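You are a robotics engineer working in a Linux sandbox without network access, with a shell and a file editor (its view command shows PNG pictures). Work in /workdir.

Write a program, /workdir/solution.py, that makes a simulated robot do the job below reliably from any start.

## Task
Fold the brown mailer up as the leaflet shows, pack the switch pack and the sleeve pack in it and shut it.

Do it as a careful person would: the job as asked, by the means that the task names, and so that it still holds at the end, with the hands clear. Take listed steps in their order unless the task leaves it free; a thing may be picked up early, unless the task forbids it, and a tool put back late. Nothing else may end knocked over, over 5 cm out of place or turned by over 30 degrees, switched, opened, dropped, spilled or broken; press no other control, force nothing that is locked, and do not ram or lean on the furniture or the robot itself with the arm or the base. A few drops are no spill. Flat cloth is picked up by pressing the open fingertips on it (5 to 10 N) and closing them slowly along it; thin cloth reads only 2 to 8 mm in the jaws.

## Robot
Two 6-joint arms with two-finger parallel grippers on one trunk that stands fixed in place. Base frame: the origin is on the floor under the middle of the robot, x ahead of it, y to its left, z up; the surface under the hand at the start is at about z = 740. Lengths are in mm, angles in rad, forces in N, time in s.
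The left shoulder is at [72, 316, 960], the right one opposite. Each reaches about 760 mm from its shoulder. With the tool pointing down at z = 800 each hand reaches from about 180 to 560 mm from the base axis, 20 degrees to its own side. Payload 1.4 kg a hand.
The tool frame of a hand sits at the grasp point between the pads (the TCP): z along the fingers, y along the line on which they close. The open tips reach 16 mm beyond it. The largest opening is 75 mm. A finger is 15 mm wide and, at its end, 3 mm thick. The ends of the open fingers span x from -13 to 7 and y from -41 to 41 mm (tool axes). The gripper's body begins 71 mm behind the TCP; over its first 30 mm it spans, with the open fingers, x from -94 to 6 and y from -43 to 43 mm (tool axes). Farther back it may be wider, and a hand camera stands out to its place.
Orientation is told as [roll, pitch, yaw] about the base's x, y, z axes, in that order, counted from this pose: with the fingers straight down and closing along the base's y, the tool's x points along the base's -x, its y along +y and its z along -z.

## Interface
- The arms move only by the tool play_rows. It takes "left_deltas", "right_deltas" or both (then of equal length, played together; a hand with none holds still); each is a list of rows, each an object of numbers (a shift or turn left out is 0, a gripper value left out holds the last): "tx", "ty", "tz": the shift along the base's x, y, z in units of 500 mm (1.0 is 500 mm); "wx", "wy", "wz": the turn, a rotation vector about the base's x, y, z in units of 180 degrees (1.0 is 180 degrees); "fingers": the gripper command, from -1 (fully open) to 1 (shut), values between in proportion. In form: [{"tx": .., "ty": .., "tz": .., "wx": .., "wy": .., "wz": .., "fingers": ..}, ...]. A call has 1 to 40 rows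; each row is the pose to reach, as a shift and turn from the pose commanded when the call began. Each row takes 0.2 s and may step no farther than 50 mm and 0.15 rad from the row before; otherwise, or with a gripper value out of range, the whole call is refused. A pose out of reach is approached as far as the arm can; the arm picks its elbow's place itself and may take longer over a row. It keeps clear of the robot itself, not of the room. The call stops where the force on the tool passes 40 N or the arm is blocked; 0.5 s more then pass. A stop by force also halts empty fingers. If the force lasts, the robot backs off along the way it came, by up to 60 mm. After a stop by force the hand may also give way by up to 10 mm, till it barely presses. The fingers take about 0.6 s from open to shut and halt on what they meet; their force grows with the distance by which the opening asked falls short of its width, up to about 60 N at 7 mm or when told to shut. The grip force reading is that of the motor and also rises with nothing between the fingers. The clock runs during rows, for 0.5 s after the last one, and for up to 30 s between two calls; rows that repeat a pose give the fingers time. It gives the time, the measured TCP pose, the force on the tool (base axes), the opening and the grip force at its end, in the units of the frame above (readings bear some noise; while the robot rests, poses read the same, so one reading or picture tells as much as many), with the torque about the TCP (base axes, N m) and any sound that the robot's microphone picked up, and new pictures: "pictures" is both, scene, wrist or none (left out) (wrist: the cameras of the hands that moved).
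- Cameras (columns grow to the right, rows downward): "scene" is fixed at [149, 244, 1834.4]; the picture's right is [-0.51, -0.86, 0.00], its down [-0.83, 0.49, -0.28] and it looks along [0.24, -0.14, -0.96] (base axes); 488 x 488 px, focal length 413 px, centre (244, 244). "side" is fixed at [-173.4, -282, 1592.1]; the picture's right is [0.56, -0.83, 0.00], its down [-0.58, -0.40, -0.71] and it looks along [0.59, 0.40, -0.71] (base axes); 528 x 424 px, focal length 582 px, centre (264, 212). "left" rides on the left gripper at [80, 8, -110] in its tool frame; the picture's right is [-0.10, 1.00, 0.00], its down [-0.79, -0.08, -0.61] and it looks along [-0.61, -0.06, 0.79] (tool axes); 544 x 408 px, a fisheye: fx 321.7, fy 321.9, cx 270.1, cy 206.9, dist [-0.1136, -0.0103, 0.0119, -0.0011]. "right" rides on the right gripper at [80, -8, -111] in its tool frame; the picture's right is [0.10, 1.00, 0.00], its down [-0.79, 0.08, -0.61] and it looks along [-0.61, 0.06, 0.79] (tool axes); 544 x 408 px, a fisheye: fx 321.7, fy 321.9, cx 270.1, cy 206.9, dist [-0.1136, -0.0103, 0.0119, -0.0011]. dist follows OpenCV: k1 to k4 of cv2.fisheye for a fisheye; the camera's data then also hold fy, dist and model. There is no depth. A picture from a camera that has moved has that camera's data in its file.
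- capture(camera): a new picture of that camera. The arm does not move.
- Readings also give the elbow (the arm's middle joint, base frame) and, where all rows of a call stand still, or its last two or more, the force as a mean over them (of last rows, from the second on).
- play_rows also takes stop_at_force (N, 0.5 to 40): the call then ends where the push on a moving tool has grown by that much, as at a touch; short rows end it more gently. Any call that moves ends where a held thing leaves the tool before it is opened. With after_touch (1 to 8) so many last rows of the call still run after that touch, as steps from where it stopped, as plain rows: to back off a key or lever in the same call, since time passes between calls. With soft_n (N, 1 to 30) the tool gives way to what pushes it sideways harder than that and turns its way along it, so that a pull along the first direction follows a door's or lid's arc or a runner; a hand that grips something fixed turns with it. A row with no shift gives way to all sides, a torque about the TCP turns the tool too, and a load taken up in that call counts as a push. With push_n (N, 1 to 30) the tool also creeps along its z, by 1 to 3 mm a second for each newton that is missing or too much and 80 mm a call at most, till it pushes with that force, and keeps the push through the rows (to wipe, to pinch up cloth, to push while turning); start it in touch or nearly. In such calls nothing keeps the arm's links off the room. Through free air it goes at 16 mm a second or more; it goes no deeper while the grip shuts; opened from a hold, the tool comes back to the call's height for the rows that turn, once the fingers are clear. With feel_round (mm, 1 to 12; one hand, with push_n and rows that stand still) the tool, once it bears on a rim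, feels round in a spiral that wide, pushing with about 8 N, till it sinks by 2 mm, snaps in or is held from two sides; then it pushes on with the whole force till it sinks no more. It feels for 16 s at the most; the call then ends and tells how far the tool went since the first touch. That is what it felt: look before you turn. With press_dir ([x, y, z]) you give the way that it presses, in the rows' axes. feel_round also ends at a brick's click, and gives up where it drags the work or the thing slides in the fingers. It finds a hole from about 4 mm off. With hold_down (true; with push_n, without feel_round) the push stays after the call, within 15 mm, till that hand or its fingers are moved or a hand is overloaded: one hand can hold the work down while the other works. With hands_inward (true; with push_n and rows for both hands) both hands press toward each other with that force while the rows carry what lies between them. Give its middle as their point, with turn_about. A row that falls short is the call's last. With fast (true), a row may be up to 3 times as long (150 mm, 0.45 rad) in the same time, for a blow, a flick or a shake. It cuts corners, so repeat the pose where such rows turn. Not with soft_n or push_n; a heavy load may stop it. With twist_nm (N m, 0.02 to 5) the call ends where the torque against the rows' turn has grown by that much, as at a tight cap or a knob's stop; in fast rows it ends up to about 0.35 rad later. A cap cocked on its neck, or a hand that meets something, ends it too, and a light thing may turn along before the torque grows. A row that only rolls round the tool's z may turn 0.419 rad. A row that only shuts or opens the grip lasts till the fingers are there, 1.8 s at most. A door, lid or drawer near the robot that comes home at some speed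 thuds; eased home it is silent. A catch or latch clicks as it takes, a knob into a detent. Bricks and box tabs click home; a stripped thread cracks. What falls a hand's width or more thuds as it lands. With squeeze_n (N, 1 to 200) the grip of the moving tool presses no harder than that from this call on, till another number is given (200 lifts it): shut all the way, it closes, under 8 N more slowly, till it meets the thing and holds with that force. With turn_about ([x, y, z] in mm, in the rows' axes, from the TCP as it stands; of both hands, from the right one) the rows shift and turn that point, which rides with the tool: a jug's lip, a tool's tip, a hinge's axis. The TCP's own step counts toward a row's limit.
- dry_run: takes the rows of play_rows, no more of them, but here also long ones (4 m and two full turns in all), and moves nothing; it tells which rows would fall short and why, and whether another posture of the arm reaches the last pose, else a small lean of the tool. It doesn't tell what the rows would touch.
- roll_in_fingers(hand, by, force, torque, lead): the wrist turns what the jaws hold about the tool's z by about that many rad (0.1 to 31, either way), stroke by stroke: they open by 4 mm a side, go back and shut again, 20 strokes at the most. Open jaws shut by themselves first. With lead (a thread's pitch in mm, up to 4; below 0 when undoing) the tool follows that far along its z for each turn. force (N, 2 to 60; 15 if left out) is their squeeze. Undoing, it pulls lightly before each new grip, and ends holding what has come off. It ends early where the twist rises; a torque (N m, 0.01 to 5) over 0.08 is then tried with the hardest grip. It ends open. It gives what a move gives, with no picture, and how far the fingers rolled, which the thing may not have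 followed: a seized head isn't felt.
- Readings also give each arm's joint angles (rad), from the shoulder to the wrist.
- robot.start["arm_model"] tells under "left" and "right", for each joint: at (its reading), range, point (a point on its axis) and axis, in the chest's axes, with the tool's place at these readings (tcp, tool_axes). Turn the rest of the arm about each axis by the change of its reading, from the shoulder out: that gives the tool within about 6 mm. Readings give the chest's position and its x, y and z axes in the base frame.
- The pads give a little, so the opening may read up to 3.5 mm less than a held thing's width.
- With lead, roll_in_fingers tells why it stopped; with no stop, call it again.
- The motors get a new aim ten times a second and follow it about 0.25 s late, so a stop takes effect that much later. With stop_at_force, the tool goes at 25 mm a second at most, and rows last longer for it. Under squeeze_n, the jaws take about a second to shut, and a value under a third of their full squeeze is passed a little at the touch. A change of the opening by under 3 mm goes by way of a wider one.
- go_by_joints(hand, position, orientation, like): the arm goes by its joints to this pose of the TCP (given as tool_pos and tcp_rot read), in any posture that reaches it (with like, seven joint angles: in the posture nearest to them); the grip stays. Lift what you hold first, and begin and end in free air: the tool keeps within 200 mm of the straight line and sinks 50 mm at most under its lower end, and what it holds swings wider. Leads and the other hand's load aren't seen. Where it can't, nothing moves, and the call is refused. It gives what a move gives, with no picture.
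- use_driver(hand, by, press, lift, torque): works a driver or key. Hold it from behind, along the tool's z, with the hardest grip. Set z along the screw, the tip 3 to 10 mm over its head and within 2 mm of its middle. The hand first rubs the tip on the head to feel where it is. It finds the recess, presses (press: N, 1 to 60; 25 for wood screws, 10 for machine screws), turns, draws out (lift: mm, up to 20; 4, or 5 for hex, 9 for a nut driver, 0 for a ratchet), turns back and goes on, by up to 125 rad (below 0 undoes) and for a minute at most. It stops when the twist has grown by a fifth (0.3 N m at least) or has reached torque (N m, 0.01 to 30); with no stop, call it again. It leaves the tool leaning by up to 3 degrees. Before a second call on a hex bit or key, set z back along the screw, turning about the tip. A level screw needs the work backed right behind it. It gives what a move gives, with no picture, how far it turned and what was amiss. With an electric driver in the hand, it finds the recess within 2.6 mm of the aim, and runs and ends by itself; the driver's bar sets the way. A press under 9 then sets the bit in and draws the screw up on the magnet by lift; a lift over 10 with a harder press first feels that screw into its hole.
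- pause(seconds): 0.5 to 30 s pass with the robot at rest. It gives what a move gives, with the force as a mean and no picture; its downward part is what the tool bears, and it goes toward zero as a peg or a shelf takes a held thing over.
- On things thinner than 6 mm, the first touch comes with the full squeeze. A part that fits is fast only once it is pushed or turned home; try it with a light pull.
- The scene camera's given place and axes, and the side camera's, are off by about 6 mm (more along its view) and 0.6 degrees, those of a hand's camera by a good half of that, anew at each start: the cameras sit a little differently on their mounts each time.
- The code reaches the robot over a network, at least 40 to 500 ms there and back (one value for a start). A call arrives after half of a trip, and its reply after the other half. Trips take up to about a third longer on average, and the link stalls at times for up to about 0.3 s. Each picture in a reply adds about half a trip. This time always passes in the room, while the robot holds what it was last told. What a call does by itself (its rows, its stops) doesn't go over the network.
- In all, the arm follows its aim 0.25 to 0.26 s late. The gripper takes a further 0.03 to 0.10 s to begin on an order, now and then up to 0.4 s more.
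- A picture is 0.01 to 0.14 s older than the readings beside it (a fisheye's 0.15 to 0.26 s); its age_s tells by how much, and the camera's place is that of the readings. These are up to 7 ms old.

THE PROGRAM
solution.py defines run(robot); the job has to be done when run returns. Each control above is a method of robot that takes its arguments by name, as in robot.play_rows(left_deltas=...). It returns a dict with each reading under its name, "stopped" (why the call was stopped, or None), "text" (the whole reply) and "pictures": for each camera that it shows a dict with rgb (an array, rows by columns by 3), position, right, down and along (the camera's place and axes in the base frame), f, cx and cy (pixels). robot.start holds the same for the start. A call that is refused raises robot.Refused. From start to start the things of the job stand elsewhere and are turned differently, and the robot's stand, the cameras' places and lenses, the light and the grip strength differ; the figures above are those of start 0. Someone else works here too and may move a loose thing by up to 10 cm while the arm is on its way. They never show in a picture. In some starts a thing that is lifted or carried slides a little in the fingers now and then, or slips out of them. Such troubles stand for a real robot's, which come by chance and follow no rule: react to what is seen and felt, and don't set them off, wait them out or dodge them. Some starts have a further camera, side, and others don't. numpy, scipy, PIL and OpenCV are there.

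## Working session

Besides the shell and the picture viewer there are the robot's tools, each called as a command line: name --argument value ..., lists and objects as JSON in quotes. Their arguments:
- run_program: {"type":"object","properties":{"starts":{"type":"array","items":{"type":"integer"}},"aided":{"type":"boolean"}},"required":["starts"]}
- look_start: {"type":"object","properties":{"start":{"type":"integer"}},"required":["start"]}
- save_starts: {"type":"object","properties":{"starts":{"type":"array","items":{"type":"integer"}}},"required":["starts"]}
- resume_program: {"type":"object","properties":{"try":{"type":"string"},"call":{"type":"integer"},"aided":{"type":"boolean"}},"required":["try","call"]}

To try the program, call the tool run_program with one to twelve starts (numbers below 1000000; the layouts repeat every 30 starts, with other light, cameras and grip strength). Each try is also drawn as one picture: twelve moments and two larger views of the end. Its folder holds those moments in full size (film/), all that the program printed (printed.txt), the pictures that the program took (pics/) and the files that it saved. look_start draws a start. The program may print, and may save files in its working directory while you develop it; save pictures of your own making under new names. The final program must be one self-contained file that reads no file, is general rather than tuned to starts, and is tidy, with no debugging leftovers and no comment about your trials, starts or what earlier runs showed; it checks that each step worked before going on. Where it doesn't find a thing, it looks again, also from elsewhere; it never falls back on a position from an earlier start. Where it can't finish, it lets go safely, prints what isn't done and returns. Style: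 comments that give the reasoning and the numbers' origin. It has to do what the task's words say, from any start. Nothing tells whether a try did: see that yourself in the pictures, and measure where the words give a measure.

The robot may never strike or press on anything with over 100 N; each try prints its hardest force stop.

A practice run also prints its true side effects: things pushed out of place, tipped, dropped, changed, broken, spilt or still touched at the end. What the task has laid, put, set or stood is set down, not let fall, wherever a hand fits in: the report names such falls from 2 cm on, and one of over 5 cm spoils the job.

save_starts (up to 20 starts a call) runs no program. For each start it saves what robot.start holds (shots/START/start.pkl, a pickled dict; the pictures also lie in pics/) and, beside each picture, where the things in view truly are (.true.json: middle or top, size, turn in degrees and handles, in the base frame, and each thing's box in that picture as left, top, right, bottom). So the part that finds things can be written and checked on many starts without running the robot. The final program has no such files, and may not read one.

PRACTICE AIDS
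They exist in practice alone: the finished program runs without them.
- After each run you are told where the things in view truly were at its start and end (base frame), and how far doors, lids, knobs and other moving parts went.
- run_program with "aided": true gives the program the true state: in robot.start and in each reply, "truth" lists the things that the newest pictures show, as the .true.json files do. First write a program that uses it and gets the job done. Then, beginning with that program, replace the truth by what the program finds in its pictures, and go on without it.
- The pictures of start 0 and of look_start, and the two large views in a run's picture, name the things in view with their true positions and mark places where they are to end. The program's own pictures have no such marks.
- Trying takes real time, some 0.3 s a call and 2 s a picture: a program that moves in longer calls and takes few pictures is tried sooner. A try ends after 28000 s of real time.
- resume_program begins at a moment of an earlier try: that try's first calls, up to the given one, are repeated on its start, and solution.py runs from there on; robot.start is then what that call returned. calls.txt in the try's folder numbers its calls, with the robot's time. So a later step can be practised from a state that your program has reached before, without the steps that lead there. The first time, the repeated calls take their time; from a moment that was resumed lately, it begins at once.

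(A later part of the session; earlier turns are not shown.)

```bash
cd /workdir; cat src/h_fold.py | head -c 29500
```

```text
class Folder(Packer):
    """The folds. A crease springs back to 0.6 of the most that it was bent, and gets that far only if it is held
    for some 15 s. So every right angle is made by bending to about 150 degrees and waiting."""
    CREEP = 20
    tries = 0       # how often the step under way has failed

    # Lifting flat card off the table

    def pry_way(self, arm, x, y, radius, duck=0):
        """No finger gets under flat card. So the inner face of one open finger presses on the flap's edge, towards
        its crease at (x, y), and lifts it by friction: under 4 N the edge slips off, at 6 N it snaps away.
        As it rises, the hand leans back by `duck` degrees, away from the lid's wing."""
        g = arm.sign
        inward, R = -g * Y, turn(g * X, -5) @ aim(-g * 90, 0, g * 90)

        def at(angle, more=0, push=4.2, lift=0.3):
            c, s, steep = np.cos(rad(angle)), np.sin(rad(angle)), rad(max(angle - 22, 0))
            force = push * (inward * np.cos(steep) - Z * np.sin(steep)) + lift * (s * inward + c * Z)
            point = (x, g * y, 0) + (radius + more) * (s * Z - c * inward) - HALF * inward
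            leaning = turn(Y, -np.interp(angle, (20, 56), (0, duck))) @ R
            return dict(to=self.put(point, leaning, low_corner(R, 50)), force=self.along(*force))
        return [at(20, 14, 0, 0), at(0, 5, 0, 0), at(0, 5, 0, -2.5), at(0, 0, 4, -2.5), dict(at(0, lift=-1.5), rows=3),
                *map(at, range(4, 77, 4)), at(68, 14, 0, 0), at(68, 26, 0, 0)]

    def pry(self, arm, name, crease, least):
        """Pry till the flap stays up by at least this angle; each partial lift makes the next one easier."""
        w = self.world
        for _ in range(4):
            if w[name] >= least:
                return
            self.approach(arm, name, lambda: self.pry_way(arm, *crease)[0]["to"], 50, (0, 0, -12))
            self.see(2, cameras=(arm.hand,))
            self.unsure = (name,)
            self.move(arm, *self.pry_way(arm, *crease))
            arm.task = None
            self.see(2, cameras=(arm.hand,), **{name: (least - 2, 15)})
        if w[name] < least:
            raise Trouble("the flap does not come up")

    # Front and back wall

    def edge_grip(self, arm, F, u, v, slant, flip):
        """The jaws on the panel with the frame F at (u, v), coming in from the arm's side, `slant` degrees askew."""
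        z = np.array([arm.sign * np.cos(rad(slant)), -np.sign(v) * np.sin(rad(slant)), 0])
        R = np.c_[np.cross(Z, z), Z, z]
        return F @ hand_at((-arm.sign * u, v, 0), R * [-1, -1, 1] if R[1, 0] * v * flip > 0 else R)

    def wall_way(self, arm, name):
        """A wall is stiffer than the blank is heavy, so it is twisted up by its ear while the hand presses down
        through it. To keep the wrist in its range the ear is bent along, and over the first 45 degrees the blank
        slides round. Gives the panels and the tool pose, each as a function of the wall's angle."""
        slant, flip, u, ear_angles, slide = {("back", "L"): (36, 1, 120, (56, 25, 0, -23), (5, 5, -20)),
                                             ("front", "R"): (40, -1, 112, (42, 35, 0, -22), (5, -15, -12)),
                                             ("front", "L"): (36, 1, 120, (10, 8, 0, -22), (0, 0, 0))}[name, arm.tag]
        w, ear, start, first = self.world, name[0] + "ear" + arm.tag, self.place(), self.world[name]
        folds = {n: w[n] for n in NAMES[1:]}

        def panels(angle):
            x, y, heading = start + np.multiply(slide, max(0, min(angle, 45) - first) / 45)
            return frames(pose(turn(Z, heading - 90), (x, y, TABLE + HALF)),
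                          {**folds, name: angle, ear: np.interp(angle, (0, 45, 90, 147), ear_angles)})
        return panels, lambda angle: self.edge_grip(arm, panels(angle)[ear], u, 94.5 if name == "back" else -94.5, slant, flip)

    def fold_wall(self, arm, name, wish, top):
        """Twist a wall to `top`. Bent to its limit and held there, it then stays anywhere from 72 to 88 degrees."""
        w, other, ear = self.world, self.other(arm), name[0] + "ear" + arm.tag
        crease, lying, full = (82 if name == "back" else -82, 90, 52.3), w[name] < 35, top > 140
        if not lying and not full:
            return
        panels, tool = self.wall_way(arm, name)
        angles = [a for a in (20, 45, 70, 100, 125) if w[name] < a < top] + [w[name], top]
        self.bring(np.add(wish, (0, 0, -20 * min(w[name] / 45, 1) * (name == "back"))),
                   poses_of(arm, [tool(w[name]) @ pose(None, -50 * Z), *map(tool, angles),
                                  *self.pry_way(arm, *crease)[:lying * 30:11]]) + poses_of(other, [self.flap_pose(other)]),
                   [apply(F, OUTLINES[n]) for a in angles for n, F in panels(a).items()])
        self.hold_flap(other)
        if w[name] < 15:
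            self.pry(arm, ear, crease, 30)
        else:
            self.see(2)
        first, (panels, tool) = w[name], self.wall_way(arm, name)
        # The jaws open no wider than keeps the lower finger off the table.
        self.approach(arm, "ear", lambda: tool(first), {"back": 44, "front": 24}[name] if lying else 31)
        self.move(arm, tool(first), speed=50)
        self.pinch(arm)
        arm.way_out, self.unsure = (30, (0, 0, -45)), (name, ear)
        if lying:
            self.watch(other)
        last = 73 if full else 60
        try:
            self.move(arm, *[dict(to=tool(a), force=-min(9, 2 + a / 12) * Z) for a in np.linspace(first, top, 14)])
            if arm.opening < 0.6:
                raise Trouble("the ear slipped out of the jaws")
            if full:
                # The crease takes 0.8 N m, under which the wrist gives way by 5 degrees: ask for that much more.
                arm.trim[3:] = np.clip(arm.shortfall()[3:], -0.11, 0.11)
                self.move(arm, dict(force=-10 * Z, rows=2))
                self.wait(1.5 * self.CREEP)
                arm.trim[3:] = 0
            self.move(arm, *[dict(to=tool(a), force=-(a - last + 10) / 9 * Z) for a in np.linspace(top, last, 10)])
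        finally:
            M = panels(last)["floor"]
            w.expect(x=(M[0, 3], 10), y=(M[1, 3], 10), yaw=(deg(np.arctan2(M[1, 0], M[0, 0])), 6),
                     **{name: (75 if full else 54, 5), ear: (0 if full else 15, 10)})
        self.watch(arm)
        # The gripper's body bends the wing back a little on its way.
        self.see(**{"wingL": (-12, 8)} if name == "back" else {})
        if w[name] < (66 if full else 38):
            raise Trouble(f"the {name} wall stays at {w[name]:.0f} degrees")

    # Ears and wings

    def sweep_way(self, arm, name):
        """A shut fingertip pushes an ear or a wing round its crease. Gives the ways there and back."""
        g, w = arm.sign, self.world
        # Where it pushes, how far round, and the hand's yaw, lean and spin at first and at last.
        u, v, top, early, late = {"bear": (126, 82, 150, (-85, 50, 90), (-20, 48, 35)),
                                  "fear": (126, -82, 150, (-55, 32, 60), (-75, 30, 60)),
                                  "wing": (118, 162, 158, (-75, 65, 90), (-20, 65, 50))}[name[:4]]

        def at(angle, beyond=0, off=5, push=False):
            F, turned = w.panels(**{name: angle})[name], np.clip((angle - 20) / 80, 0, 1)
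            R = self.bench()[:3, :3] @ aim(*(early + turned * np.subtract(late, early)) * (g, 1, g))
            force = 0.8 + (name[:4] == "wing") * max(angle - 110, 0) / 25
            return dict(to=hand_at(apply(F, (-g * (u + beyond), v, -off)), R), force=push * force * F[:3, 2])
        first = w[name]
        return ([at(first, 46 * (first < 40), 26), at(first, 1, 26), *[at(a, push=True) for a in np.linspace(first, top, 12)],
                 dict(at(top, push=True), rows=2)], [at(120), at(95), at(70), at(60, 8, 20)])

    def sweep(self, arm, name, wait):
        there, back = self.sweep_way(arm, name)
        self.approach(arm, name, lambda: there[0]["to"], 0, (0, 0, 0))
        arm.way_out, self.unsure = (0, (0, 0, -50)), (name,)
        self.move(arm, *there, speed=70)
        self.wait(wait)
        self.move(arm, *back, speed=100)
        arm.task = None
        self.world.expect(**{name: (86, 6)})

    def fold_ears(self, arm):
        """An ear's lower edge would dig into the side flap if its wall stood upright, so the other hand holds
        the front wall at 75 degrees; the lid's weight does that for the back wall."""
        w, other, ears = self.world, self.other(arm), ("bear" + arm.tag, "fear" + arm.tag)
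        self.bring((412, 3, 0), [p for ear in ears for p in poses_of(arm, self.sweep_way(arm, ear)[0][::3])]
                   + poses_of(other, [self.front_pose(other)]))
        self.watch(arm)
        self.hold_front(other, 75)
        self.see(3, cameras=(arm.hand,))
        for ear in ears:
            if w[ear] < 60:
                self.sweep(arm, ear, 0.6 * self.CREEP)
        self.watch(arm)
        w.loosen(back=4)
        self.see(2, ears, (arm.hand,))
        if min(w[ear] for ear in ears) < 60:
            raise Trouble("an ear still stands out")

    # Side walls

    def ear_pose(self, arm, angle):
        w, ear = self.world, "bear" + arm.tag
        fold = w.panels(back=angle)[ear] @ inv(w.panels(back=90, **{ear: 90})[ear])
        return fold @ self.put((25, arm.sign * 90, 36), aim(0, 44))

    def right_back(self, arm):
        """Pull the back wall upright by its ear: the ear's corner would jam the side wall's fold below 85 degrees."""
        w = self.world
        self.approach(arm, "back ear", lambda: self.ear_pose(arm, w["back"]), 30, (0, 0, -45))
        self.move(arm, self.ear_pose(arm, w["back"]), speed=50)
        self.pinch(arm)
        self.move(arm, *[self.ear_pose(arm, a) for a in np.linspace(w["back"], 91, 4)],
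                  dict(force=self.along(-1.5, 0, -4), rows=3))
        self.watch(arm)
        self.see(2, cameras=(arm.hand,), back=(88, 4))

    def roll_stop(self, arm, y, height, opening, tilt=0, force=(0, 0)):
        """The inner finger's tip at this place across the box; the outer finger is `opening` farther out."""
        g = arm.sign
        return dict(to=self.put((-7, g * y, height), turn(X, -g * tilt) @ aim(0, 31), TIP - g * opening / 2 * Y),
                    open=opening, force=self.along(0, g * force[0], force[1]))

    def roll_way(self, arm):
        """The shut fingers slip under the pried flap and raise it. They open as they go, so that the outer finger
        keeps the outer wall upright while the inner one curls the inner wall over the ears and down."""
        at = functools.partial(self.roll_stop, arm)

        def raised(angle, tilt, opening=0, radius=100):
            c, s = np.cos(rad(angle)), np.sin(rad(angle))
            return at(93.2 + radius * c + 4 * s, HALF + radius * s, opening, tilt)

        def astride(angle):
            a, tilt = rad(angle - 3), min(104 - angle, 50)
            return at(93.2 + 53 * (np.cos(a) - np.cos(rad(tilt))), HALF + 53 * (np.sin(a) + np.sin(rad(tilt))), 53, tilt)
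        outer = self.world["outer" + arm.tag]
        if outer > 30:      # it has sprung open again and hovers over the ears: take it between the open fingers
            way = [astride(a) for a in np.linspace(max(outer - 12, 36), 90, 7)]
            return [dict(way[0], to=way[0]["to"] @ pose(None, -60 * Z)), *way, at(48, 55, 56), at(51, 45, 56),
                    at(56, 35, 54), at(62, 30, 48)]
        return [at(240, 22, 0, 50), at(228, 8, 0, 50), at(202, 8, 0, 50), raised(15, 50, 0, 105), raised(30, 45),
                *[raised(45 + 50 * s, 38 * (1 - s), 75 * s) for s in np.linspace(0, 1, 11)],
                at(66, 96, 75), at(52, 80, 75), at(49, 64, 75), at(51, 45, 69), at(56, 35, 58), at(62, 30, 48)]

    def latch(self, arm):
        """The tabs meet the floor 17 degrees short of upright and would wedge there, so the walls are pinched
        together low down. A light grip then lets the inner wall be stroked down into the slots."""
        at = functools.partial(self.roll_stop, arm)
        if arm.miss()[2] > 14:
            raise Trouble("the inner wall does not go down")
        self.move(arm, at(64, 20, 40, force=(1, -2)), at(65, 13, 36, force=(1, -2)), dict(at(65, 13, 36, force=(1, -2)), rows=4),
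                  at(74, 13, 22), at(80, 13, 15), at(89, 13, 0), dict(rows=4), speed=40)
        if not 6 < arm.opening < 12:
            raise Trouble(f"the side wall is {arm.opening} mm thick")
        self.move(arm, dict(open=0, rows=5), dict(force=-12 * Z, rows=4), squeeze_n=4)
        self.move(arm, dict(open=0, force=-8 * Z, rows=4), squeeze_n=200)
        # Stiff jaws don't ease off by themselves. Set a little apart and canted, they press as lightly, with the
        # inner finger's tip alone.
        for tilt in (-8.5, -10.5):
            if "click" not in self.heard:
                self.move(arm, dict(at(85, 13, 12, -2), rows=4), at(85, 20, 12, -2), dict(at(85, 20, 12, tilt), rows=4),
                          at(85, 20, 12, tilt, (0, -8)), dict(at(85, 9, 12, tilt, (0, -8)), speed=20),
                          dict(force=-12 * Z, rows=3), at(85, 10, 12, -2))

    def seat(self, arm):
        """Press on the side wall's top till its tabs have clicked and are right home."""
        for x, force in ((-15, 21), (-25, 24), (-5, 27)):
            top = self.press_pose((x, arm.sign * 89.5, 63), aim(0, 31), 0)
            self.approach(arm, "top", lambda: top, 0, top[2, :3] * 18)
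            self.move(arm, shifted(top, 7 * Z))
            self.settle(arm)
            self.move(arm, top, dict(force=-force * Z, rows=8), dict(force=-force * Z, rows=3), speed=30)
            self.release(arm)
            if "click" in self.heard:
                return
        raise Trouble("the tabs do not click home")

    def fold_side(self, arm):
        w, other, t = self.world, self.other(arm), arm.tag
        crease = -7, 157.6, 63, 22
        home = {part + t: (angle, 0.3) for part, angle in dict(fear=90, bear=90, outer=90, top=86, inner=94).items()}
        walled = other.tag in self.latched
        self.bring((405, 0, 0), poses_of(arm, self.pry_way(arm, *crease)[::11] + self.roll_way(arm)[1::3])
                   + (self.side_hold(other) if walled else poses_of(other, [self.front_pose(other)])),
                   by=other if walled else None)
        self.watch(arm)
        if 30 < w["outer" + t] < 80 and not walled:
            self.right_back(other)
        self.hold_side(other, 12) if walled else self.hold_front(other, 89)
        self.see(3, cameras=(arm.hand,))
        if w["outer" + t] <= 30:
            self.pry(arm, "top" + t, crease, 11 - max(w["outer" + t], 0))
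            if w["back"] < (84 if walled else 89):
                self.right_back(arm)
        if w["outer" + t] < 80:
            self.approach(arm, "side flap's edge", lambda: self.roll_way(arm)[0]["to"], self.roll_way(arm)[0]["open"], (0, 0, 0))
            self.heard, self.unsure, arm.way_out = "", ("side" + t,), (30, (-18, 0, -72))
            self.move(arm, *self.roll_way(arm), speed=60)
            w.expect(**home)
            self.latch(arm)
            self.watch(arm)
            self.see(3, () if "click" in self.heard else self.unsure, ("scene", arm.hand))
        if w["outer" + t] < 80:
            raise Trouble("the side wall springs open")
        self.unsure = ("side" + t,)
        self.seat(arm)
        w.expect(**home)
        self.latched += t

    # The lid's flaps

    def tuck_pose(self, arm, angle, lid):
        return self.edge_grip(arm, self.world.panels(tuck=angle, lid=lid)["tuck"], 56, 252, 40, -1)

    def fold_tuck(self, arm):
        """Twist the tuck flap over. The lid is bent back meanwhile, which spares the wrist a quarter of the turn."""
        w, other = self.world, self.other(arm)

        def way():
            return [dict(to=self.tuck_pose(arm, a, -a / 4.4), force=self.along(min(a / 15, 4), 0, -2))
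                    for a in np.linspace(w["tuck"], 115, 12)]

        def grip():
            return self.tuck_pose(arm, w["tuck"], w["lid"])
        if w["tuck"] > 45:
            return
        self.bring((395, 0, -12), poses_of(arm, [grip() @ pose(None, -45 * Z), *way()[::-2]]) + self.side_hold(other),
                   [self.card(lid=-15)], by=other)
        self.watch(arm)
        self.hold_side(other, 12)
        self.see(3)
        self.approach(arm, "tuck flap", grip, 34, (0, 0, -48))
        self.move(arm, grip(), speed=50)
        self.pinch(arm)
        self.unsure = ("tuck",)
        self.move(arm, *way())
        self.wait(self.CREEP)
        self.move(arm, *[self.tuck_pose(arm, *angles) for angles in ((95, -15), (80, -8), (62, -3))], speed=60)
        w.expect(tuck=(60, 7), lid=(-3, 4))
        self.watch(arm)
        self.see(2, ("tuck",))
        if w["tuck"] <= 45:
            raise Trouble(f"the tuck flap stays at {w['tuck']:.0f} degrees")

    def fold_wing(self, arm):
        """A wing has to stay at 87 degrees or so, else it lands on the side wall."""
        w, other, name = self.world, self.other(arm), "wing" + arm.tag
        self.bring((408, 0, 0), poses_of(arm, self.sweep_way(arm, name)[0][::3]) + self.side_hold(other), by=other)
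        self.watch(arm)
        self.hold_side(other)
        self.see(3)
        for _ in range(2):
            self.sweep(arm, name, self.CREEP)
            self.watch(arm)
            self.see(2, (name,))
            if w[name] > 84:
                return
        if w[name] < 78:
            raise Trouble(f"the wing stays at {w[name]:.0f} degrees")

    # The lid

    def ridge_stop(self, arm, angle, force=0.0):
        """A shut finger laid across the ridge between the lid and the tuck flap, its tip 22 mm beyond it."""
        g, tilt = arm.sign, np.interp(angle, (0, 22), (38, 58))
        ridge = apply(inv(self.bench()) @ self.world.panels(lid=angle, back=91)["lid"], (-g * 4, 227, -2))
        point = ridge + turn(Y, -max(tilt, angle)) @ (-22 * Z) + turn(Y, -tilt) @ (4 * X)
        R = turn(Y, -tilt) @ aim(-g * 90, 18)
        return dict(to=self.put(point, R, TIP + 4 * X), force=self.along(-force / 5 * (angle < 40), 0, -force))

    def crease_lid(self, arm):
        """Bend the lid over from its ridge; the push is straight down, so the box needs no holding.
        It goes as far as the tuck flap lets it before that lands on the front wall."""
        w = self.world

        def way():
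            first = w["lid"] + w["back"] - 91
            return [self.ridge_stop(arm, first)] + [self.ridge_stop(arm, a, min(5, 1 + a / 5))
                                                    for a in (5, 15, 25, 35, 45, 55, 65, 73, 80) if a > first]
        if w["lid"] > 40:
            return
        self.bring((408, 0, 0), poses_of(arm, way()) + self.closing_poses(arm), by=self.other(arm))
        self.watch(self.other(arm), arm)
        self.see(3)
        self.approach(arm, "lid", lambda: way()[0]["to"], 0, way()[0]["to"][:3, :3].T @ self.along(12, 0, 14))
        self.unsure = ("lid",)
        self.move(arm, *way(), speed=40)
        self.wait(self.CREEP)
        self.move(arm, *[self.ridge_stop(arm, *stop) for stop in ((72, 3), (62, 1), (50, 0), (40, 0))], speed=60)
        w.expect(lid=(49, 8), back=(91, 1))
        w.loosen(tuck=6)
        self.watch(arm)
        self.see(6, ("lid",))
        if w["lid"] <= 40:
            raise Trouble(f"the lid stays at {w['lid']:.0f} degrees")

    def wedge_stop(self, arm, lid, tuck, on, opening=None, tilt=None, force=(0, 0)):
        """The open hand astride the ridge, one finger at the lid and one at the tuck flap. The finger `on` that
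        panel touches it; with no opening and tilt given, both touch."""
        g, F = arm.sign, self.world.panels(lid=lid, tuck=tuck)
        points = {name: apply(inv(self.bench()) @ F[name], (-g * 8, v, -2)) for name, v in (("lid", 189), ("tuck", 263.5))}
        span = points["lid"] - points["tuck"]
        opening = min(np.linalg.norm(span), 75) if opening is None else opening
        R = turn(Y, -(deg(np.arctan2(span[2], span[0])) if tilt is None else tilt)) @ aim(-g * 90, 36)
        side = np.sign(R[0, 1]) * (1 if on == "lid" else -1)
        return dict(to=self.put(points[on], R, TIP + (4, side * opening / 2, 0)), open=opening,
                    force=self.along(force[0], 0, force[1]))

    def closing_way(self, arm):
        """One finger bends the tuck flap under till it lies on the wings. The jaws then keep it there and take the
        lid down till the flap's edge is behind the front wall. Last, the other finger presses the lid home."""
        lid, tuck, at = self.world["lid"], self.world["tuck"], functools.partial(self.wedge_stop, arm)
        lid = max(lid, 45)
        return ([at(lid, tuck - 25, "tuck", 60, 45)]
                + [at(lid - (a - tuck) / 15, a, "tuck", 60, 45, ((a - tuck) / 26, 0)) for a in np.linspace(tuck, 118, 7)],
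                [at(lid - 2, 116, "tuck", 52, force=(2.1, 0)), dict(at(lid - 1, 114, "tuck", force=(1.9, 0)), rows=4),
                 at(60, 114, "tuck", force=(1.7, -1)), at(69, 114, "tuck", force=(1.2, -2))],
                [at(70, 100, "lid", 52, 18, (0, -2)), at(76, 100, "lid", 56, 8, (0, -3))],
                [at(84, 100, "lid", 56, -6, (0, -7)), at(92, 100, "lid", 56, -10, (0, -12))])

    def backstop_pose(self, arm, gap=0, height=0):
        """An open hand set on the table so that one finger stands just behind the back wall, past its middle.
        The arms come close there, so with each new try it stays farther to its own side."""
        return self.press_pose((110 + gap, arm.sign * (12 * self.tries - 26), height), aim(-arm.sign * 90, 42), 56)

    def closing_poses(self, arm):
        other = self.other(arm)
        return (poses_of(arm, [part[k] for part in self.closing_way(arm) for k in (0, -1)])
                + poses_of(other, [self.backstop_pose(other, 34, 20)]))

    def tuck_in(self, arm):
        other = self.other(arm)
        self.watch(arm, opening=60)
        self.approach(other, "backstop", lambda: self.backstop_pose(other, 15, 20), 56, (0, 0, 0))
        other.way_out = 56, other.goal[:3, :3].T @ self.along(15, other.sign * 40, 25)
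        self.move(other, self.backstop_pose(other, 7, 7), speed=50)
        self.settle(other)
        self.move(other, self.backstop_pose(other, 0, 5), self.backstop_pose(other), dict(force=-7 * Z), speed=30)
        *ways, press = self.closing_way(arm)
        self.approach(arm, "lid", lambda: ways[0][0]["to"], 60, (0, 0, 0))
        arm.way_out = 60, press[-1]["to"][2, :3] * 70
        self.settle(arm, within=2)
        for stops in ways:
            self.move(arm, *stops, speed=40)
        self.world.expect(lid=(82, 5), tuck=(97, 5))
        self.rest(other)

    def shut_lid(self, arm):
        w, self.unsure = self.world, ("closure",)
        if w["lid"] < 72 or w["tuck"] < 75:
            self.tuck_in(arm)
        else:
            self.approach(arm, "lid", lambda: self.closing_way(arm)[-1][0]["to"], 56, (-24, 0, -32))
        self.move(arm, *self.closing_way(arm)[-1], speed=40)
        self.wait(self.CREEP)
        w.expect(lid=(90, 4), tuck=(89, 3))
        self.watch(arm, self.other(arm))
        self.see(6, self.unsure, ("scene", *HANDS))
        if w["lid"] > 72:       # the last few degrees show only from the side
            self.watch(arm, self.other(arm), level=True)
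            self.see(lid=(89, 5), tuck=(91, 2))
        if w["lid"] + w["back"] < 176 or w["tuck"] < 80:
            raise Trouble(f"the lid stays at {w['lid']:.0f} degrees and its flap at {w['tuck']:.0f}")

    # Steps and their failure

    def attempt(self, what, step, *args):
        """Do a step. Each step starts from what is seen and raises Trouble unless it sees or feels that it worked."""
        for tries in range(4):
            self.tries = tries
            try:
                if tries:
                    self.recover()
                self.unsure = ()
                if self.measured == len(self.arms):
                    self.mind_packs()
                return step(*args)
            except Exception as trouble:    # also a refused call, or a plan that can't be computed from what is seen
                print(f"{what}: {trouble}")
        raise Trouble(what)

    def with_both(self, action):
        """Each arm does this, the one that holds the box down last. If the first is hemmed in, it waits its turn."""
        first, second = sorted(self.arms.values(), key=lambda arm: np.linalg.norm(arm.force))
        try:
            action(first)
        except Trouble:
            action(second)
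            action(first)
        else:
            action(second)

    def recover(self):
        """Let go, stand back and look at everything anew."""
        self.with_both(self.release)
        if self.measured < len(self.arms):
            return
        self.with_both(self.watch)
        self.world.loosen(**{name: 5 for name in ("front", "back", "lid") if self.world[name] > 20})
        self.see(8, doubt=self.unsure)

    def steps(self):
        """The job in the leaflet's order. A wall's wished place is where the wrist has most room for its twist.
        The right wrist can lift the front wall off the table but not bend it fully, so the left one takes over."""
        L, R = self.left, self.right
        return [("find the things", self.survey),
                *[(f"measure the {arm.hand} arm", self.calibrate, arm) for arm in (L, R)],
                *[(f"lay the {name} aside", self.lay_aside, name) for name in PACKS],
                ("fold the back wall", self.fold_wall, L, "back", (400, 30, 35), 152),
                ("lift the front wall", self.fold_wall, R, "front", (430, 15, 18), 105),
                ("fold the front wall", self.fold_wall, L, "front", (428, 4, 7), 151),
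                *[(f"fold the {arm.hand} ears", self.fold_ears, arm) for arm in (L, R)],
                *[(f"fold the {arm.hand} side wall", self.fold_side, arm) for arm in (R, L)],
                ("pack the switch pack", self.pack, "switch pack", 3),
                ("pack the sleeve pack", self.pack, "sleeve pack", 21),
                ("fold the tuck flap", self.fold_tuck, L),
                *[(f"fold the {arm.hand} wing", self.fold_wing, arm) for arm in (L, R)],
                ("crease the lid", self.crease_lid, L),
                ("shut the lid", self.shut_lid, L)]

    def work(self):
        steps = self.steps()
        try:
            while steps:
                self.attempt(*steps[0])
                steps.pop(0)
            print("The mailer is folded, packed and shut.")
        except Trouble:
            print("Not done:", "; ".join(step[0] for step in steps))
        for action in (self.release, self.rest):
            try:
                self.with_both(action)
            except Exception as trouble:
                print(f"clear the hands: {trouble}")


def run(robot):
    Folder(robot).work()
```

```bash
cd /workdir; cat src/h_fold.py | tail -c +29400; cat dev/dbg.py; cat dev/mock.py; cat dev/t.sh dev/r.sh dev/ed.py
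```

```text
import pickle, os, traceback, glob, copy
np.set_printoptions(precision=1, suppress=True, linewidth=200)
SHORT={"front wall":"front","back wall":"back","lid":"lid","tuck flap":"tuck"}
for _a,_b in (("left","L"),("right","R")):
    for _c,_d in (("front ear","fear"),("back ear","bear"),("lid wing","wing"),("outer wall","outer"),("wall top","top"),("inner wall","inner")): SHORT[_a+" "+_c]=_d+_b
class Logged:
    def __init__(s, robot):
        s._r = robot; s.start = robot.start; s.Refused = robot.Refused; s.n=0; s.truth={}; s.t=0
    def __getattr__(s, n):
        if n.startswith("_"): raise AttributeError(n)
        f = getattr(s._r, n)
        def g(**k):
            r = f(**k); s.n+=1; s.t=r.get("t",s.t)
            for l in r["text"].split("\n"):
                if l and not l.startswith(('t:','left_','right_','chest','truth','taken','stops so')) and 'joints allow' not in l and n!="capture": print("   #",s.n,l[:160])
            if r.get("pictures"):
                for t in r.get("truth",[]):
                    if t["name"][13:] in SHORT: s.truth[SHORT[t["name"][13:]]]=t["now"]
                    if t["name"]=="brown mailer": s.truth["M"]=(*t["centre"],t["yaw"],t["tilt"])
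                    if t["name"].endswith("pack"): s.__dict__.setdefault("packs",{})[t["name"]]=t
            return r
        return g
class Dev:
    shots=0
    def view(s,name):
        v=super().view(name); s.__dict__.setdefault("fresh",[]).append(v); return v
    def _send(s,steps,options):
        q0={a:a.q.copy() for a in steps[0]}
        try: return super()._send(steps,options)
        finally:
            for a in steps[0]:
                g=s.world.true_joints(a.hand,a.goal); n=s.world.true_joints(a.hand,a.now())
                if g is None or n is None: continue
                f=lambda v:" ".join("%6.2f"%x for x in v)
                open("joints.txt","a").write("%3d %s %2d | mv %s | strain %s | lag %s | short %s | F %s | felt %s | miss %s | q %s\n"%(s.robot.n,a.hand[0],len(steps),f(deg(a.q-q0[a])),f(deg(a.strain())),f(a.lag),f(deg(g-n)),f(a.force),f(a.felt),f(a.miss()),f(a.q)))
    def report(s,tag,*a):
        w=s.world; tr=s.robot.truth; last=s.__dict__.setdefault('last',{}); new=[k for k in sorted(tr) if k!="M" and (abs(tr[k]-last.get(k,0))>2.5 or tag.startswith("see") and abs(tr[k]-w[k])>4)]
        line="%d t%d %s %s | %.0f,%.0f,%.0f"%(s.robot.n,s.robot.t,tag," ".join("%.2f"%x if isinstance(x,float) else str(x) for x in a),*s.place())
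        if "M" in tr: M=tr["M"]; line+=" e(%.0f,%.0f,%.0f)%s"%(w["x"]-M[0],w["y"]-M[1],wrap(w["yaw"]-M[3])," tilt%d"%M[4] if M[4]>2 else "")
        line+=" "+" ".join("%s=%.0f%s"%(k,tr[k],"/%.0f"%w[k] if tag.startswith("see") and abs(tr[k]-w[k])>2 else "") for k in new)
        for n,t in s.robot.__dict__.pop("packs",{}).items():
            c=np.array(t["centre"])
            if np.linalg.norm(c-last.get(n,0))>4 and (tag.startswith("see") or "down" in tag) and not (last.get(n+"in") and np.linalg.norm(c[:2]-s.place()[:2])<30):
                line+=" %s%s,%d"%(n[:2],ii(c),t["tilt"]); last[n]=c; last[n+"in"]=np.linalg.norm(c[:2]-s.place()[:2])<30
        open("report.txt","a").write(line+"\n"); last.update({k:tr[k] for k in new})
        vs=[]
        for v in s.__dict__.get("fresh",[]):
            u=copy.copy(v); u.soft=None; u.rgb=cv2.imencode(".jpg",u.rgb,[1,96,7,0x111111])[1]; u.hidden=cv2.imencode(".png",u.hidden)[1]; vs.append(u.__dict__)
        pickle.dump(dict(n=s.robot.n,tag=tag,views=vs,world=dict(w.__dict__),truth=dict(tr),arms={h:(a.now(),a.opening,a.q) for h,a in s.arms.items()},full={h:{k:v for k,v in a.__dict__.items() if k!="world"} for h,a in s.arms.items()},st={k:getattr(s,k,None) for k in ("latched","unsure","packs")}),open("shots.pkl","ab"))
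        s.fresh=[]; s.robot.truth={}
    def see(s,*a,**k):
        sh="FAIL"
        try: sh=super().see(*a,**k); return sh
        finally: s.report("see:"+caller(),sh)
    def track(s):
        r=super().track()
        if r and caller()!="see": s.report("MOVED:"+caller())
        return r
    def note_pack(s,name,T):
        P=s.packs.get(name)
        if P is not None and T is not None and np.linalg.norm(P[:3,3]-T[:3,3])>14: print("PACK SHIFT",caller(),name,ii(P[:2,3]),ii(T[:2,3]),s.robot.n)
        super().note_pack(name,T)
    def locate(s,name):
        print("locate",caller(),name,s.robot.n); super().locate(name)
    def snap(s,tag,arm):
        if "truth" in s.robot.start or PEEK:
            for c in ("side" if "side" in s.fixed else "scene",arm.hand): s.view(c)
        s.report(tag,arm.tag,ii(apply(inv(s.bench()),arm.tip())),"m"+ii(arm.miss()@s.bench()[:3,:3]),"op%.1f"%arm.opening)
    def move(s,arm,*a,**k):
        super().move(arm,*a,**k); s.mover=arm.hand
        if caller() in SNAP: s.snap(caller(),arm)
    def travel(s,arm,T,opening=None):
        d=DROP.get(int(os.getcwd().split("start")[1].split("_")[0]))
        if d and arm.load is not None and caller()=="pack" and arm.task.startswith(d[0]) and not s.__dict__.get("dropped"):
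            s.dropped=True; rows=s.route(arm,T); k=next(i for i,r in enumerate(rows) if np.linalg.norm(r[0][:2,3]-T[:2,3])<=d[1]+.1)
            s.play({arm:rows[:k+1]+[(rows[k][0],rows[k][1],arm.opening+12)]*3}); s.snap("see:drop",arm); raise Trouble("DROPPED")
        super().travel(arm,T,opening)
    def wait(s,t):
        s.snap("top",s.arms[s.mover]); super().wait(t)
    def attempt(s,what,step,*args):
        done=s.__dict__.setdefault("finished",[])
        if what in done: return
        if len(done)>=UPTO: raise Trouble("upto")
        open("report.txt","a").write("== %d %s\n"%(len(done),what))
        try: super().attempt(what,step,*args)
        finally:
            if s.__dict__.get("fresh"): s.report("see:end")
        done.append(what); s.check("s%d"%len(done))
    def check(s,tag):
        st={k:v for k,v in s.__dict__.items() if k not in("robot","world","arms","left","right","views","overview","fresh","table")}; st["tab"]=s.table.__dict__
        d=dict(st=st,world=s.world.__dict__,arms={h:{k:v for k,v in a.__dict__.items() if k!="world"} for h,a in s.arms.items()},overview=[v.__dict__ for v in s.__dict__.get("overview",[])])
        r=s.robot.pause(seconds=0.5); d["n"]=s.robot.n; d["tag"]=tag; d["key"]=np.r_[r["t"],r["left_tool_pos"],r["right_tool_pos"]]
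        pickle.dump(d,open("ck_%s.pkl"%tag,"wb")); open("report.txt","a").write("ck %d t%d\n"%(s.robot.n,s.robot.t))
        open("/workdir/dev/ck.txt","a").write(" ".join(map(str,d["key"]))+" "+os.path.abspath("ck_%s.pkl"%tag)+"\n")
        if not QUIET: print("CHECKPOINT",tag,"call",s.robot.n)
DROP={60:("sw",0),62:("sl",0),64:("sw",45),65:("sl",45),66:("sw",80),67:("sl",80),68:("sw",115),69:("sl",115),70:("sw",150),72:("sl",190)}
QUIET=True; SNAP={"tuck_in"}; UPTO=99; PEEK=False
import builtins,sys
def print(*a,**k):
    line=" ".join(map(str,a)); open("report.txt","a").write("!! "+line[:200]+"\n")
    if line.startswith(("Not done","The mailer")): builtins.print(line[:60])
def ii(v): return "("+",".join("%d"%round(x) for x in v)+")"
def caller(): return sys._getframe(2).f_code.co_name
def run(robot):
    s,tag=begin(robot,Folder)
    try: s.work()
    except Exception: print(traceback.format_exc()[-200:]); raise
def restore(robot,run,n):
    """state as reported at call n of that run"""
    d=glob.glob("/workdir/runs/"+run)[0]; k=[int(l.split()[1]) for l in open(d+"/report.txt") if l.startswith("ck ")]
    s,_=begin(robot,Folder,d+"/ck_s%d.pkl"%(int(open(d+"/report.txt").read().split("== ")[1].split()[0])+sum(c<=n for c in k))); f=open(d+"/shots.pkl","rb")
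    while True:
        r=pickle.load(f)
        if r["n"]==n: break
    s.world.__dict__.update(r["world"]); s.robot.n=n; s.__dict__.update(r.get("st",{}))
    for h,a in s.arms.items():
        if "full" in r: a.__dict__.update(r["full"][h])
        else: a.told=read_pose(robot.start,h); a.goal=a.now(); a.task=None
    return s
def tell(s,tag,arm,*names):
    s.view(arm.hand); s.view("side" if "side" in s.fixed else "scene"); tr=dict(s.robot.truth)
    builtins.print(s.robot.n,tag,ii(apply(inv(s.bench()),arm.tip())),"op%.1f"%arm.opening,*["%.1f"%tr.get(k,np.nan) for k in names]); s.report(tag); return tr
def begin(robot,cls,given=None):
    robot=Logged(robot); C=type("D",(Dev,cls),{}); r=robot.start
    if r["t"]==0: return C(robot),None
    key=np.r_[r["t"],r["left_tool_pos"],r["right_tool_pos"]]
    e,_,f=min((np.abs(np.array(l.split()[:7],float)-key).sum(),-i,l.split()[7]) for i,l in enumerate(open("/workdir/dev/ck.txt")))
    f=given or f; d=pickle.load(open(f,"rb")); print("resumed",f,"mismatch %.1f"%e)
    s=C.__new__(C); s.things={}; s.__dict__.update(d["st"]); s.robot=robot; robot.n=d["n"]; s.world=World(); s.world.__dict__.update(d["world"]); s.arms={}
    for h in HANDS:
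        a=Arm.__new__(Arm); a.__dict__.update(d["arms"][h]); a.world=s.world; a.read(r); s.arms[h]=a
    s.table=Table.__new__(Table); s.table.__dict__.update(s.tab); s.left,s.right=s.arms.values(); s.overview=[]
    for v in d["overview"]: u=View.__new__(View); u.__dict__.update(v); s.overview.append(u)
    return s,d["tag"]
"""mock.py k1 k2 .. [v]: kinematic dry run of the whole program on saved layouts"""
from st import *
import sys,time,traceback
class Rb:
    class Refused(Exception): pass
def tele(a,T):
    q=a.world.true_joints(a.hand,T); a.q=a.world.reading_for(a.hand,q,np.zeros(6)); a.told=chain(a.hand,a.q)[-1]
class Mock(Folder):
    rows=0; verbose=False
    def play(s,plans,**o):
        n=max(map(len,plans.values())); s.rows+=n+4; who=[f.name for f in traceback.extract_stack()[-5:-1] if f.name not in("move","attempt","work")]
        for k in range(n):
            for a,p in plans.items():
                T,F,op=p[min(k,len(p)-1)]; a.order(T,F); tele(a,T)
                if op is not None: a.opening=op if op>0 else {"ear":2,"front wall":2,"back ear":2,"tuck flap":2,"side wall":8.5,"side flap's edge":8.5,"switch pack":54,"sleeve pack":45}.get(a.task,0)
            if k%3 and k<n-1: continue
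            for a in plans:
                ld,a.load=a.load,None
                for what,v in (("room",a.room(a.goal)*100),("thing",a.clearance(a.goal,{round(a.opening)},np.concatenate([[(0,0,0)],*[p for n_,p in s.things.items() if n_!=a.task]]),0)-2),("arm",a.clearance(a.goal,{round(a.opening)},crust(s.other(a).solids()),0)+3)):
                    key=(a.tag,what,"/".join(who[-2:]))
                    if v<0: s.bad[key]=min(s.bad.get(key,0),round(v))
                a.load=ld
    def settle(s,*a,**k): pass
    def wait(s,t): s.rows+=5*t
    def track(s): return False
    def view(s,n): return n
    def see(s,moved=1,doubt=(),cameras=(),**b):
        s.world.expect(**{n:((40 if 'ear' in n else 22) if v[1]==15 else v[0],1) for n,v in b.items()})
        c=s.crowding(s.card())(s.bench())
        if c>8: s.bad["crowd",]=round(c)
    def seat(s,a): s.heard=""; s._n=0; Folder.seat(s,a)
    def release(s,*a):
        if any(x.task=="top" for x in a): s.heard="click"
        Folder.release(s,*a)
    def bring(s,wish,poses,*a,**k):
        if s.verbose:
            D=bench_at(*wish)@inv(s.bench()); th=np.concatenate(list(s.things.values()))
            print("      at wish:",*["%d%s r%.2f c%d"%(i,x.tag,x.room(D@T),x.clearance(D@T,{30},th,0)) for i,(x,T,_) in enumerate(poses) if x.room(D@T)<.08 or x.clearance(D@T,{30},th,0)<8])
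        Folder.bring(s,wish,poses,*a,**k)
    def drag(s,g): s.drags+=1; Folder.drag(s,g)
    def survey(s):
        v=View('scene',s.robot.start['pictures']['scene'])
        for a in s.arms.values(): v.hide(v.T,a.solids(),3)
        m=s.tr['brown mailer']; s.world.expect(x=(m['centre'][0],1),y=(m['centre'][1],1),yaw=(m['yaw'],1)); s.note_table(v); s.stand_back(s.left,s.right); s.packs={}
        s.left.bound=max(s.left.bound,s.tr['sleeve pack']['centre'][1]+130)
        for n in PACKS: s.note_pack(n,pose(turn(Z,s.tr[n]['yaw']),s.tr[n]['centre']))
    def note_things(s): pass
    def packed(s,*a): return True
    def seat_camera(s,a,v): return True
    def attempt(s,what,step,*args):
        s.bad={}; s.drags=0; t0=time.process_time()
        try: step(*args)
        except Trouble as e: print("  !!",what,e,s.place().round(),[f.name for f in traceback.extract_tb(e.__traceback__)][2:]); raise
        if s.bad or s.verbose or s.drags>7: print("  ",what,s.place().round(),"t%d cpu%.0f d%d"%(s.rows/5,time.process_time()-t0,s.drags),*[" ".join(k)+"=%d"%v for k,v in s.bad.items()],s.packs[args[0]][:2,3].round() if 'aside' in what else "")
def mock(k,verbose=False):
    global find_pack
    r=Rb(); r.start,tr=start(k); s=Mock(r); s.tr=tr; s.verbose=verbose; s.world.fit=lambda *a,**k:1.0
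    Folder.pick.__globals__['find_pack']=lambda v,n,*a:s.packs[n]
    print("start",k); t0=time.time()
    try:
        for st in s.steps(): s.attempt(*st)
    except Trouble: pass
    print("   edge %d near %d  t%d cpu %d"%(s.table.edge,s.table.near/s.table.back[0],s.rows/5,time.time()-t0)); return s
if __name__=="__main__":
    for k in sys.argv[1:]:
        if k!="v": mock(int(k),"v" in sys.argv)
#!/bin/bash
# troubles of a batch
cd /workdir; for d in runs/$1*/; do grep '^!!\|MOVED\|FAIL' $d/report.txt | grep -v 'heard: click\|The mailer is folded' | sed "s|^|${d:9:-1} |; s/(the readings.*//; s/; the commanded.*//" | cut -c1-170; done
#!/bin/bash
# r.sh RUN [first step] [last step]
sed -n "/^== ${2:-0} /,/^== $(( ${3:-98} + 1 )) /p" /workdir/runs/$1*/report.txt | sed -E 's/fear/f/g; s/bear/b/g; s/outer/o/g; s/inner/i/g; s/ top([LR])/ t\1/g; s/wing([LR])/w\1/g; s/see:(fold_)?//; s/ t[0-9]+ / /; s/ +\|//' | cut -c1-200
def sub(f,*pairs):
    f='/workdir/'+(f if '/' in f else 'src/'+f); s=open(f).read()
    for a,b in zip(pairs[::2],pairs[1::2]):
        assert s.count(a)==1,(f,a,s.count(a)); s=s.replace(a,b)
    open(f,'w').write(s)
def cut(f,a,b,new):
    f='/workdir/'+(f if '/' in f else 'src/'+f); s=open(f).read(); i=s.index(a); j=s.index(b,i+1) if b else len(s); open(f,'w').write(s[:i]+new+s[j:])
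```

```bash
cd /workdir; cat src/c_x_things.py; sed -n 1,30p src/a_kin.py; ls runs | tail -30; df -h /workdir | tail -1
```

```text
# ---- Finding the things

GREEN, BLUE, RED = np.array([(-0.5, 1, -0.5), (-0.5, -0.5, 1), (1, -1, 0)])
# Each pack: its size, the mix of log colours that brings out its ink, and what full ink gives in that mix.
PACKS = {"switch pack": (np.array([115, 54, 18.0]), BLUE, 0.3), "sleeve pack": (np.array([105, 46, 17.0]), GREEN, 0.12)}


def tint(view, xs, ys, z):
    """A plan of the log colours less those of the green bench top, which takes out the light and the colour cast."""
    colour, seen = view.plan(xs, ys, z)
    light = np.log(colour + 8)
    if seen.sum() < 50:
        return 0 * light, seen
    green = light @ GREEN
    return (light - np.median(light[seen & (green >= np.percentile(green[seen], 55))], 0)) * seen[..., None], seen


def square(centre, reach, cell):
    return [c + np.arange(-reach, reach + 0.1, cell) for c in centre[:2]]


def best_match(images, patterns):
    """The best sum of the images' correlations with their patterns, and the cell under the patterns' middle."""
    total = sum(cv2.matchTemplate(im.astype(np.float32), p.astype(np.float32), cv2.TM_CCORR)
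                for im, p in zip(images, patterns))
    _, score, _, (col, row) = cv2.minMaxLoc(total)
    return score, row + len(patterns[0]) // 2, col + len(patterns[0]) // 2


def find_mailer(view, world, reach, yaws):
    """Where the mailer's shape, folded as believed, best covers the brown in a picture from above:
    how well (1 is fully), x, y and yaw."""
    cell, half, M, eye = 4.0, 340, world.ground(), view.T[:3, 3]
    xs, ys = square(M[:3, 3], reach + half, cell)
    light, seen = tint(view, xs, ys, TABLE)
    # Card is redder than the bench by about 0.4, the orange tray by about 0.9.
    card = np.clip((0.25 - abs(light @ RED - 0.45)) * 12, -1, 1) * seen
    outlines = [apply(inv(M) @ F, [(*p, 0) for p in PANELS[name][3]]) for name, F in world.panels().items()]
    best = (-1,)
    for yaw in yaws:
        shape = np.zeros((int(2 * half / cell) + 1,) * 2, np.float32)
        for outline in outlines:
            ray = apply(pose(turn(Z, yaw), M[:3, 3]), outline) - eye
            shadow = eye + ray * (TABLE - eye[2]) / ray[:, 2:] - M[:3, 3]
            cv2.fillPoly(shape, [np.round((shadow[:, 1::-1] + half) / cell).astype(np.int32)], 1)
        ring = cv2.dilate(shape, np.ones((9, 9), np.uint8)) - shape
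        score, row, col = best_match([card, card.clip(0)], [shape / shape.sum(), -ring / shape.sum()])
        best = max(best, (score, xs[row], ys[col], yaw))
    return best


def find_pack(view, name, centre, reach, under=TABLE):
    """The pose of a pack that lies on the level `under` within reach of centre, or None.
    Its top is inked, with a white label along one half."""
    (length, width, height), mix, full = PACKS[name]
    yaws = np.arange(0, 360, 10.0)
    for cell in (3.0, 1.5):
        xs, ys = square(centre, max(reach + 75, 150), cell)
        light, _ = tint(view, xs, ys, under + height)
        near = abs(xs - centre[0]) <= reach + 75
        light, xs, ys = light[near][:, near], xs[near], ys[near]
        images = np.clip(light @ mix / full, 0, 1), np.clip(light.min(2) / 0.35, 0, 1)
        best = (-1,)
        for yaw in yaws:
            a, b, _ = np.moveaxis(mesh(*square((0, 0), 75, cell), 0) @ turn(Z, yaw), 2, 0)
            outside = np.maximum(abs(a) - length / 2, abs(b) - width / 2)
            label = (abs(a) < 0.455 * length) & (abs(b + 0.19 * width) < 0.24 * width)
            inked, ring = (outside < 0) & ~label, (outside > 2) & (outside < 14)
            inked, label, ring = (mask / mask.sum() for mask in (inked, label, ring))
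            score, row, col = best_match(images, (inked - (label + ring) / 2, (label - ring) / 2))
            best = max(best, (score, xs[row], ys[col], yaw))
        # A white strip with no ink round it scores 0.5 at the most.
        if best[0] < 0.55:
            return None
        centre, reach, yaws = best[1:3], 9, best[3] + np.arange(-8, 9, 2.0)
    return pose(turn(Z, best[3]), (*centre, under + height / 2))


class Table:
    """What a picture from above shows of the table: its front edge, the leaflet, the tray and the bare top."""

    def __init__(self, view):
        self.cell = 5.0
        self.xs, self.ys = np.arange(100, 1000, self.cell), np.arange(-750, 750, self.cell)
        light, seen = tint(view, self.xs, self.ys, TABLE)
        light = cv2.blur(light, (3, 3))
        places = mesh(self.xs, self.ys, TABLE)

        def biggest(mask, least):
            blobs = ndimage.label(ndimage.binary_opening(ndimage.binary_fill_holes(mask), np.ones((least, least))))[0]
            return (blobs > 0) & (blobs == np.bincount(blobs[blobs > 0], minlength=1).argmax())
        # The table stands square to the robot. Its edges are where the count of cells with the top's colour,
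        # less those with another, is greatest. Card may overhang, so it counts for neither. A much lighter green
        # is the floor in front, but to the sides it may be sunlight on the top.
        green, pale = (light @ GREEN > -0.045) & (abs(light @ RED) < 0.12), light.mean(2) > 0.4
        vote = np.where(green & ~pale, 1, -1) * (seen & (light @ RED < 0.2))
        self.edge = self.xs[vote[self.xs < 550][:, abs(self.ys) < 380].sum(1).cumsum().argmin()]
        count = (vote * ~(green & pale))[abs(self.xs - self.edge - 130) < 110].sum(0).cumsum()
        self.unseen = places[~seen][::7]
        self.ends = self.ys[[count[:len(count) // 2].argmin(), count.argmax()]]
        self.leaflet = self._tent(places[biggest((light.min(2) > 0.3) & (light @ GREEN < -0.05) & (places[..., 0] > 520)
                                                 & (abs(places[..., 1]) < 400), 3)])
        tray = biggest(light @ RED > 0.65, 5)
        self.tray = places[::2, ::2][tray[::2, ::2]] + 28 * Z

    def under(self, places):
        """Which of these places (x, y) are on the table, in front of the leaflet."""
        x, y = np.moveaxis(places, -1, 0)
        return (x > self.edge) & (places @ self.back[:2] < self.near) & (self.ends[0] < y) & (y < self.ends[1])

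    def leaflet_gap(self, points):
        """How far these points stay in front of the leaflet."""
        return (self.near + 0.27 * (points[:, 2] - TABLE) - points @ self.back).min()

    def _tent(self, white):
        """Points on the leaflet, a tent of 280 mm height: its foot is the long near side of the white patch."""
        self.back, self.near = X, self.edge + 400
        if len(white) < 300:
            return np.zeros((0, 3))
        white = white[white[:, 0] < white[:, 0].min() + 130]
        hull = white[cv2.convexHull(white[:, :2].astype(np.float32), returnPoints=False)[:, 0]]
        backs = [turn(Z, a) @ X for a in range(-25, 26)]
        back = max(backs, key=lambda d: (white @ d < (hull @ d).min() + 14).sum())
        along, near = np.cross(Z, back), (hull @ back).min()
        self.back, self.near = back, near
        foot = white[white @ back < near + 30] @ along
        # It leans back by more than the 15 degrees that are allowed for.
        return np.array([(near + 0.27 * h + depth) * back + a * along + (TABLE + h) * Z
                         for k, a in enumerate(np.linspace(foot.min(), foot.max(), 23)) for h in range(0, 281, 14)
                         for depth in (range(0, 150, 20) if k % 22 == 0 else (0,))])
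"""Fold the brown mailer as its leaflet shows, put the switch pack and the sleeve pack in, and shut it.

The leaflet's order is: front and back wall, their four ears, the side walls (rolled over the ears till their tabs
click into the floor), the lid's wings and tuck flap, the lid. The packs go in once the walls stand.

The arms are soft and read centimetres wrong, while folding needs about 2 mm. So one estimate (World) holds the errors
of the arms and cameras together with the mailer's place and its 16 crease angles, and each picture refines it by
the card's outline. All moves are planned from that estimate. The arms' softness serves as force control: to push,
an arm is commanded beyond its goal by what its joints give under that force.

Lengths are in mm, forces in N, joint angles in rad, all other angles in degrees. Poses are 4 x 4 matrices.
"""
import functools
import itertools
import re

import cv2
import numpy as np
from scipy import ndimage, optimize
from scipy.spatial import ConvexHull, cKDTree
from scipy.spatial.transform import Rotation as Rot

TABLE = 740.0                          # the height of the table top, as the robot's description gives it
HANDS = ("left", "right")
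SIGN = {"left": 1.0, "right": -1.0}
DOWN = np.diag([-1.0, 1.0, -1.0])      # tool axes with the fingers straight down
X, Y, Z = np.eye(3)
rad, deg = np.radians, np.degrees


080_start52
080_start53
080_start54
080_start55
080_start57
081_start33
081_start41
081_start43
081_start45
081_start47
081_start49
081_start50
081_start51
081_start55
081_start56
081_start58
081_start59
082_start0
083_start60
083_start62
083_start64
083_start65
083_start66
083_start67
083_start68
083_start69
083_start70
083_start72
083_start74
083_start91
/dev/vda        252G   11G   71G  14% /
```

```bash
cd /workdir; cp -r src dev/src_083; bash dev/r.sh 083_start68 12 13 | head -40; bash dev/r.sh 083_start65 13 13 | head -20; for d in runs/08[13]*/; do echo -n "${d:5:-1}:"; awk '/^== 3 /{f=1} /^== 5 /{f=0} f&&/^ck/{printf " %s",$3} /^== 2 /{g=1} g&&/^ck/{printf " %s",$3; g=0}' $d/report.txt; echo; done | paste - - -
```

```text
== 12 pack the switch pack
275 slide 0.79 403,-2,-48 e(5,-7,-1) fL=90 iL=87/94 iR=89/94 oL=90 tL=93/86 tR=90/86
280 pack 0.82 401,-0,-48 e(3,-5,-1) iR=89/94 tL=92/86 tR=90/86
!!    # 287 heard: thud
289 drop R (90,-31,290) m(-2,-2,0) op65.7 401,-0,-48 e(7,-8,0) iL=88/94 iR=89/94 tL=92/86 tR=90/86 sw(513,-22,749),180
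!! pack the switch pack: DROPPED
295 recover 0.86 398,2,-49 e(4,-6,-1) iL=88/94 iR=89/94 tL=92/86 tR=90/86
!! locate carrier switch pack 299
!! pack the switch pack: the right hand can't take the switch pack as it lies
305 recover 0.87 398,2,-49 e(4,-6,-1) iL=88/94 iR=89/94 tL=92/86 tR=90/86
!! pack the switch pack: the right hand can't take the switch pack as it lies
311 recover 0.86 397,2,-49 e(3,-6,-1) iL=88/94 iR=89/94 tL=92/86 tR=90/86
!! pack the switch pack: the right hand can't take the switch pack as it lies
312 end 397,2,-49 e(3,-6,-1) iL=88/94 iR=89/94 tL=92/86 tR=90/86
!! Not done: pack the switch pack; pack the sleeve pack; fold the tuck flap; fold the left wing; fold the right wing; crease the lid; shut the lid
== 13 pack the sleeve pack
373 slide 0.85 403,-1,47 e(-8,4,0) 
378 pack 0.85 402,-1,48 e(-9,5,1) 
388 drop L (4,21,319) m(-3,-2,2) op57.4 402,-1,48 e(-9,5,1)  sl(386,6,769),0
!! pack the sleeve pack: DROPPED
394 recover 0.89 403,1,47 e(-8,7,0) 
397 end 403,1,47 e(-8,7,0) 
ck 398 t977
== 14 fold the tuck flap
081_start33: t72 t110 t143	081_start41: t74 t104 t129	081_start43: t74 t99 t101
081_start45: t80 t112 t114	081_start47: t90 t119 t146	081_start49: t68 t70 t91
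081_start50: t62 t89 t138	081_start51: t86 t87 t112	081_start55: t68 t95 t97
081_start56: t69 t95 t97	081_start58: t73 t96 t98	081_start59: t68 t91 t115
083_start60: t61 t86 t87	083_start62: t70 t96 t120	083_start64: t85 t87 t113
083_start65: t96 t123 t148	083_start66: t90 t121 t124	083_start67: t71 t73 t93
083_start68: t85 t87 t117	083_start69: t70 t95 t96	083_start70: t68 t69 t93
083_start72: t75 t103 t125	083_start74: t72 t74 t106	083_start91: t65 t93 t94
```

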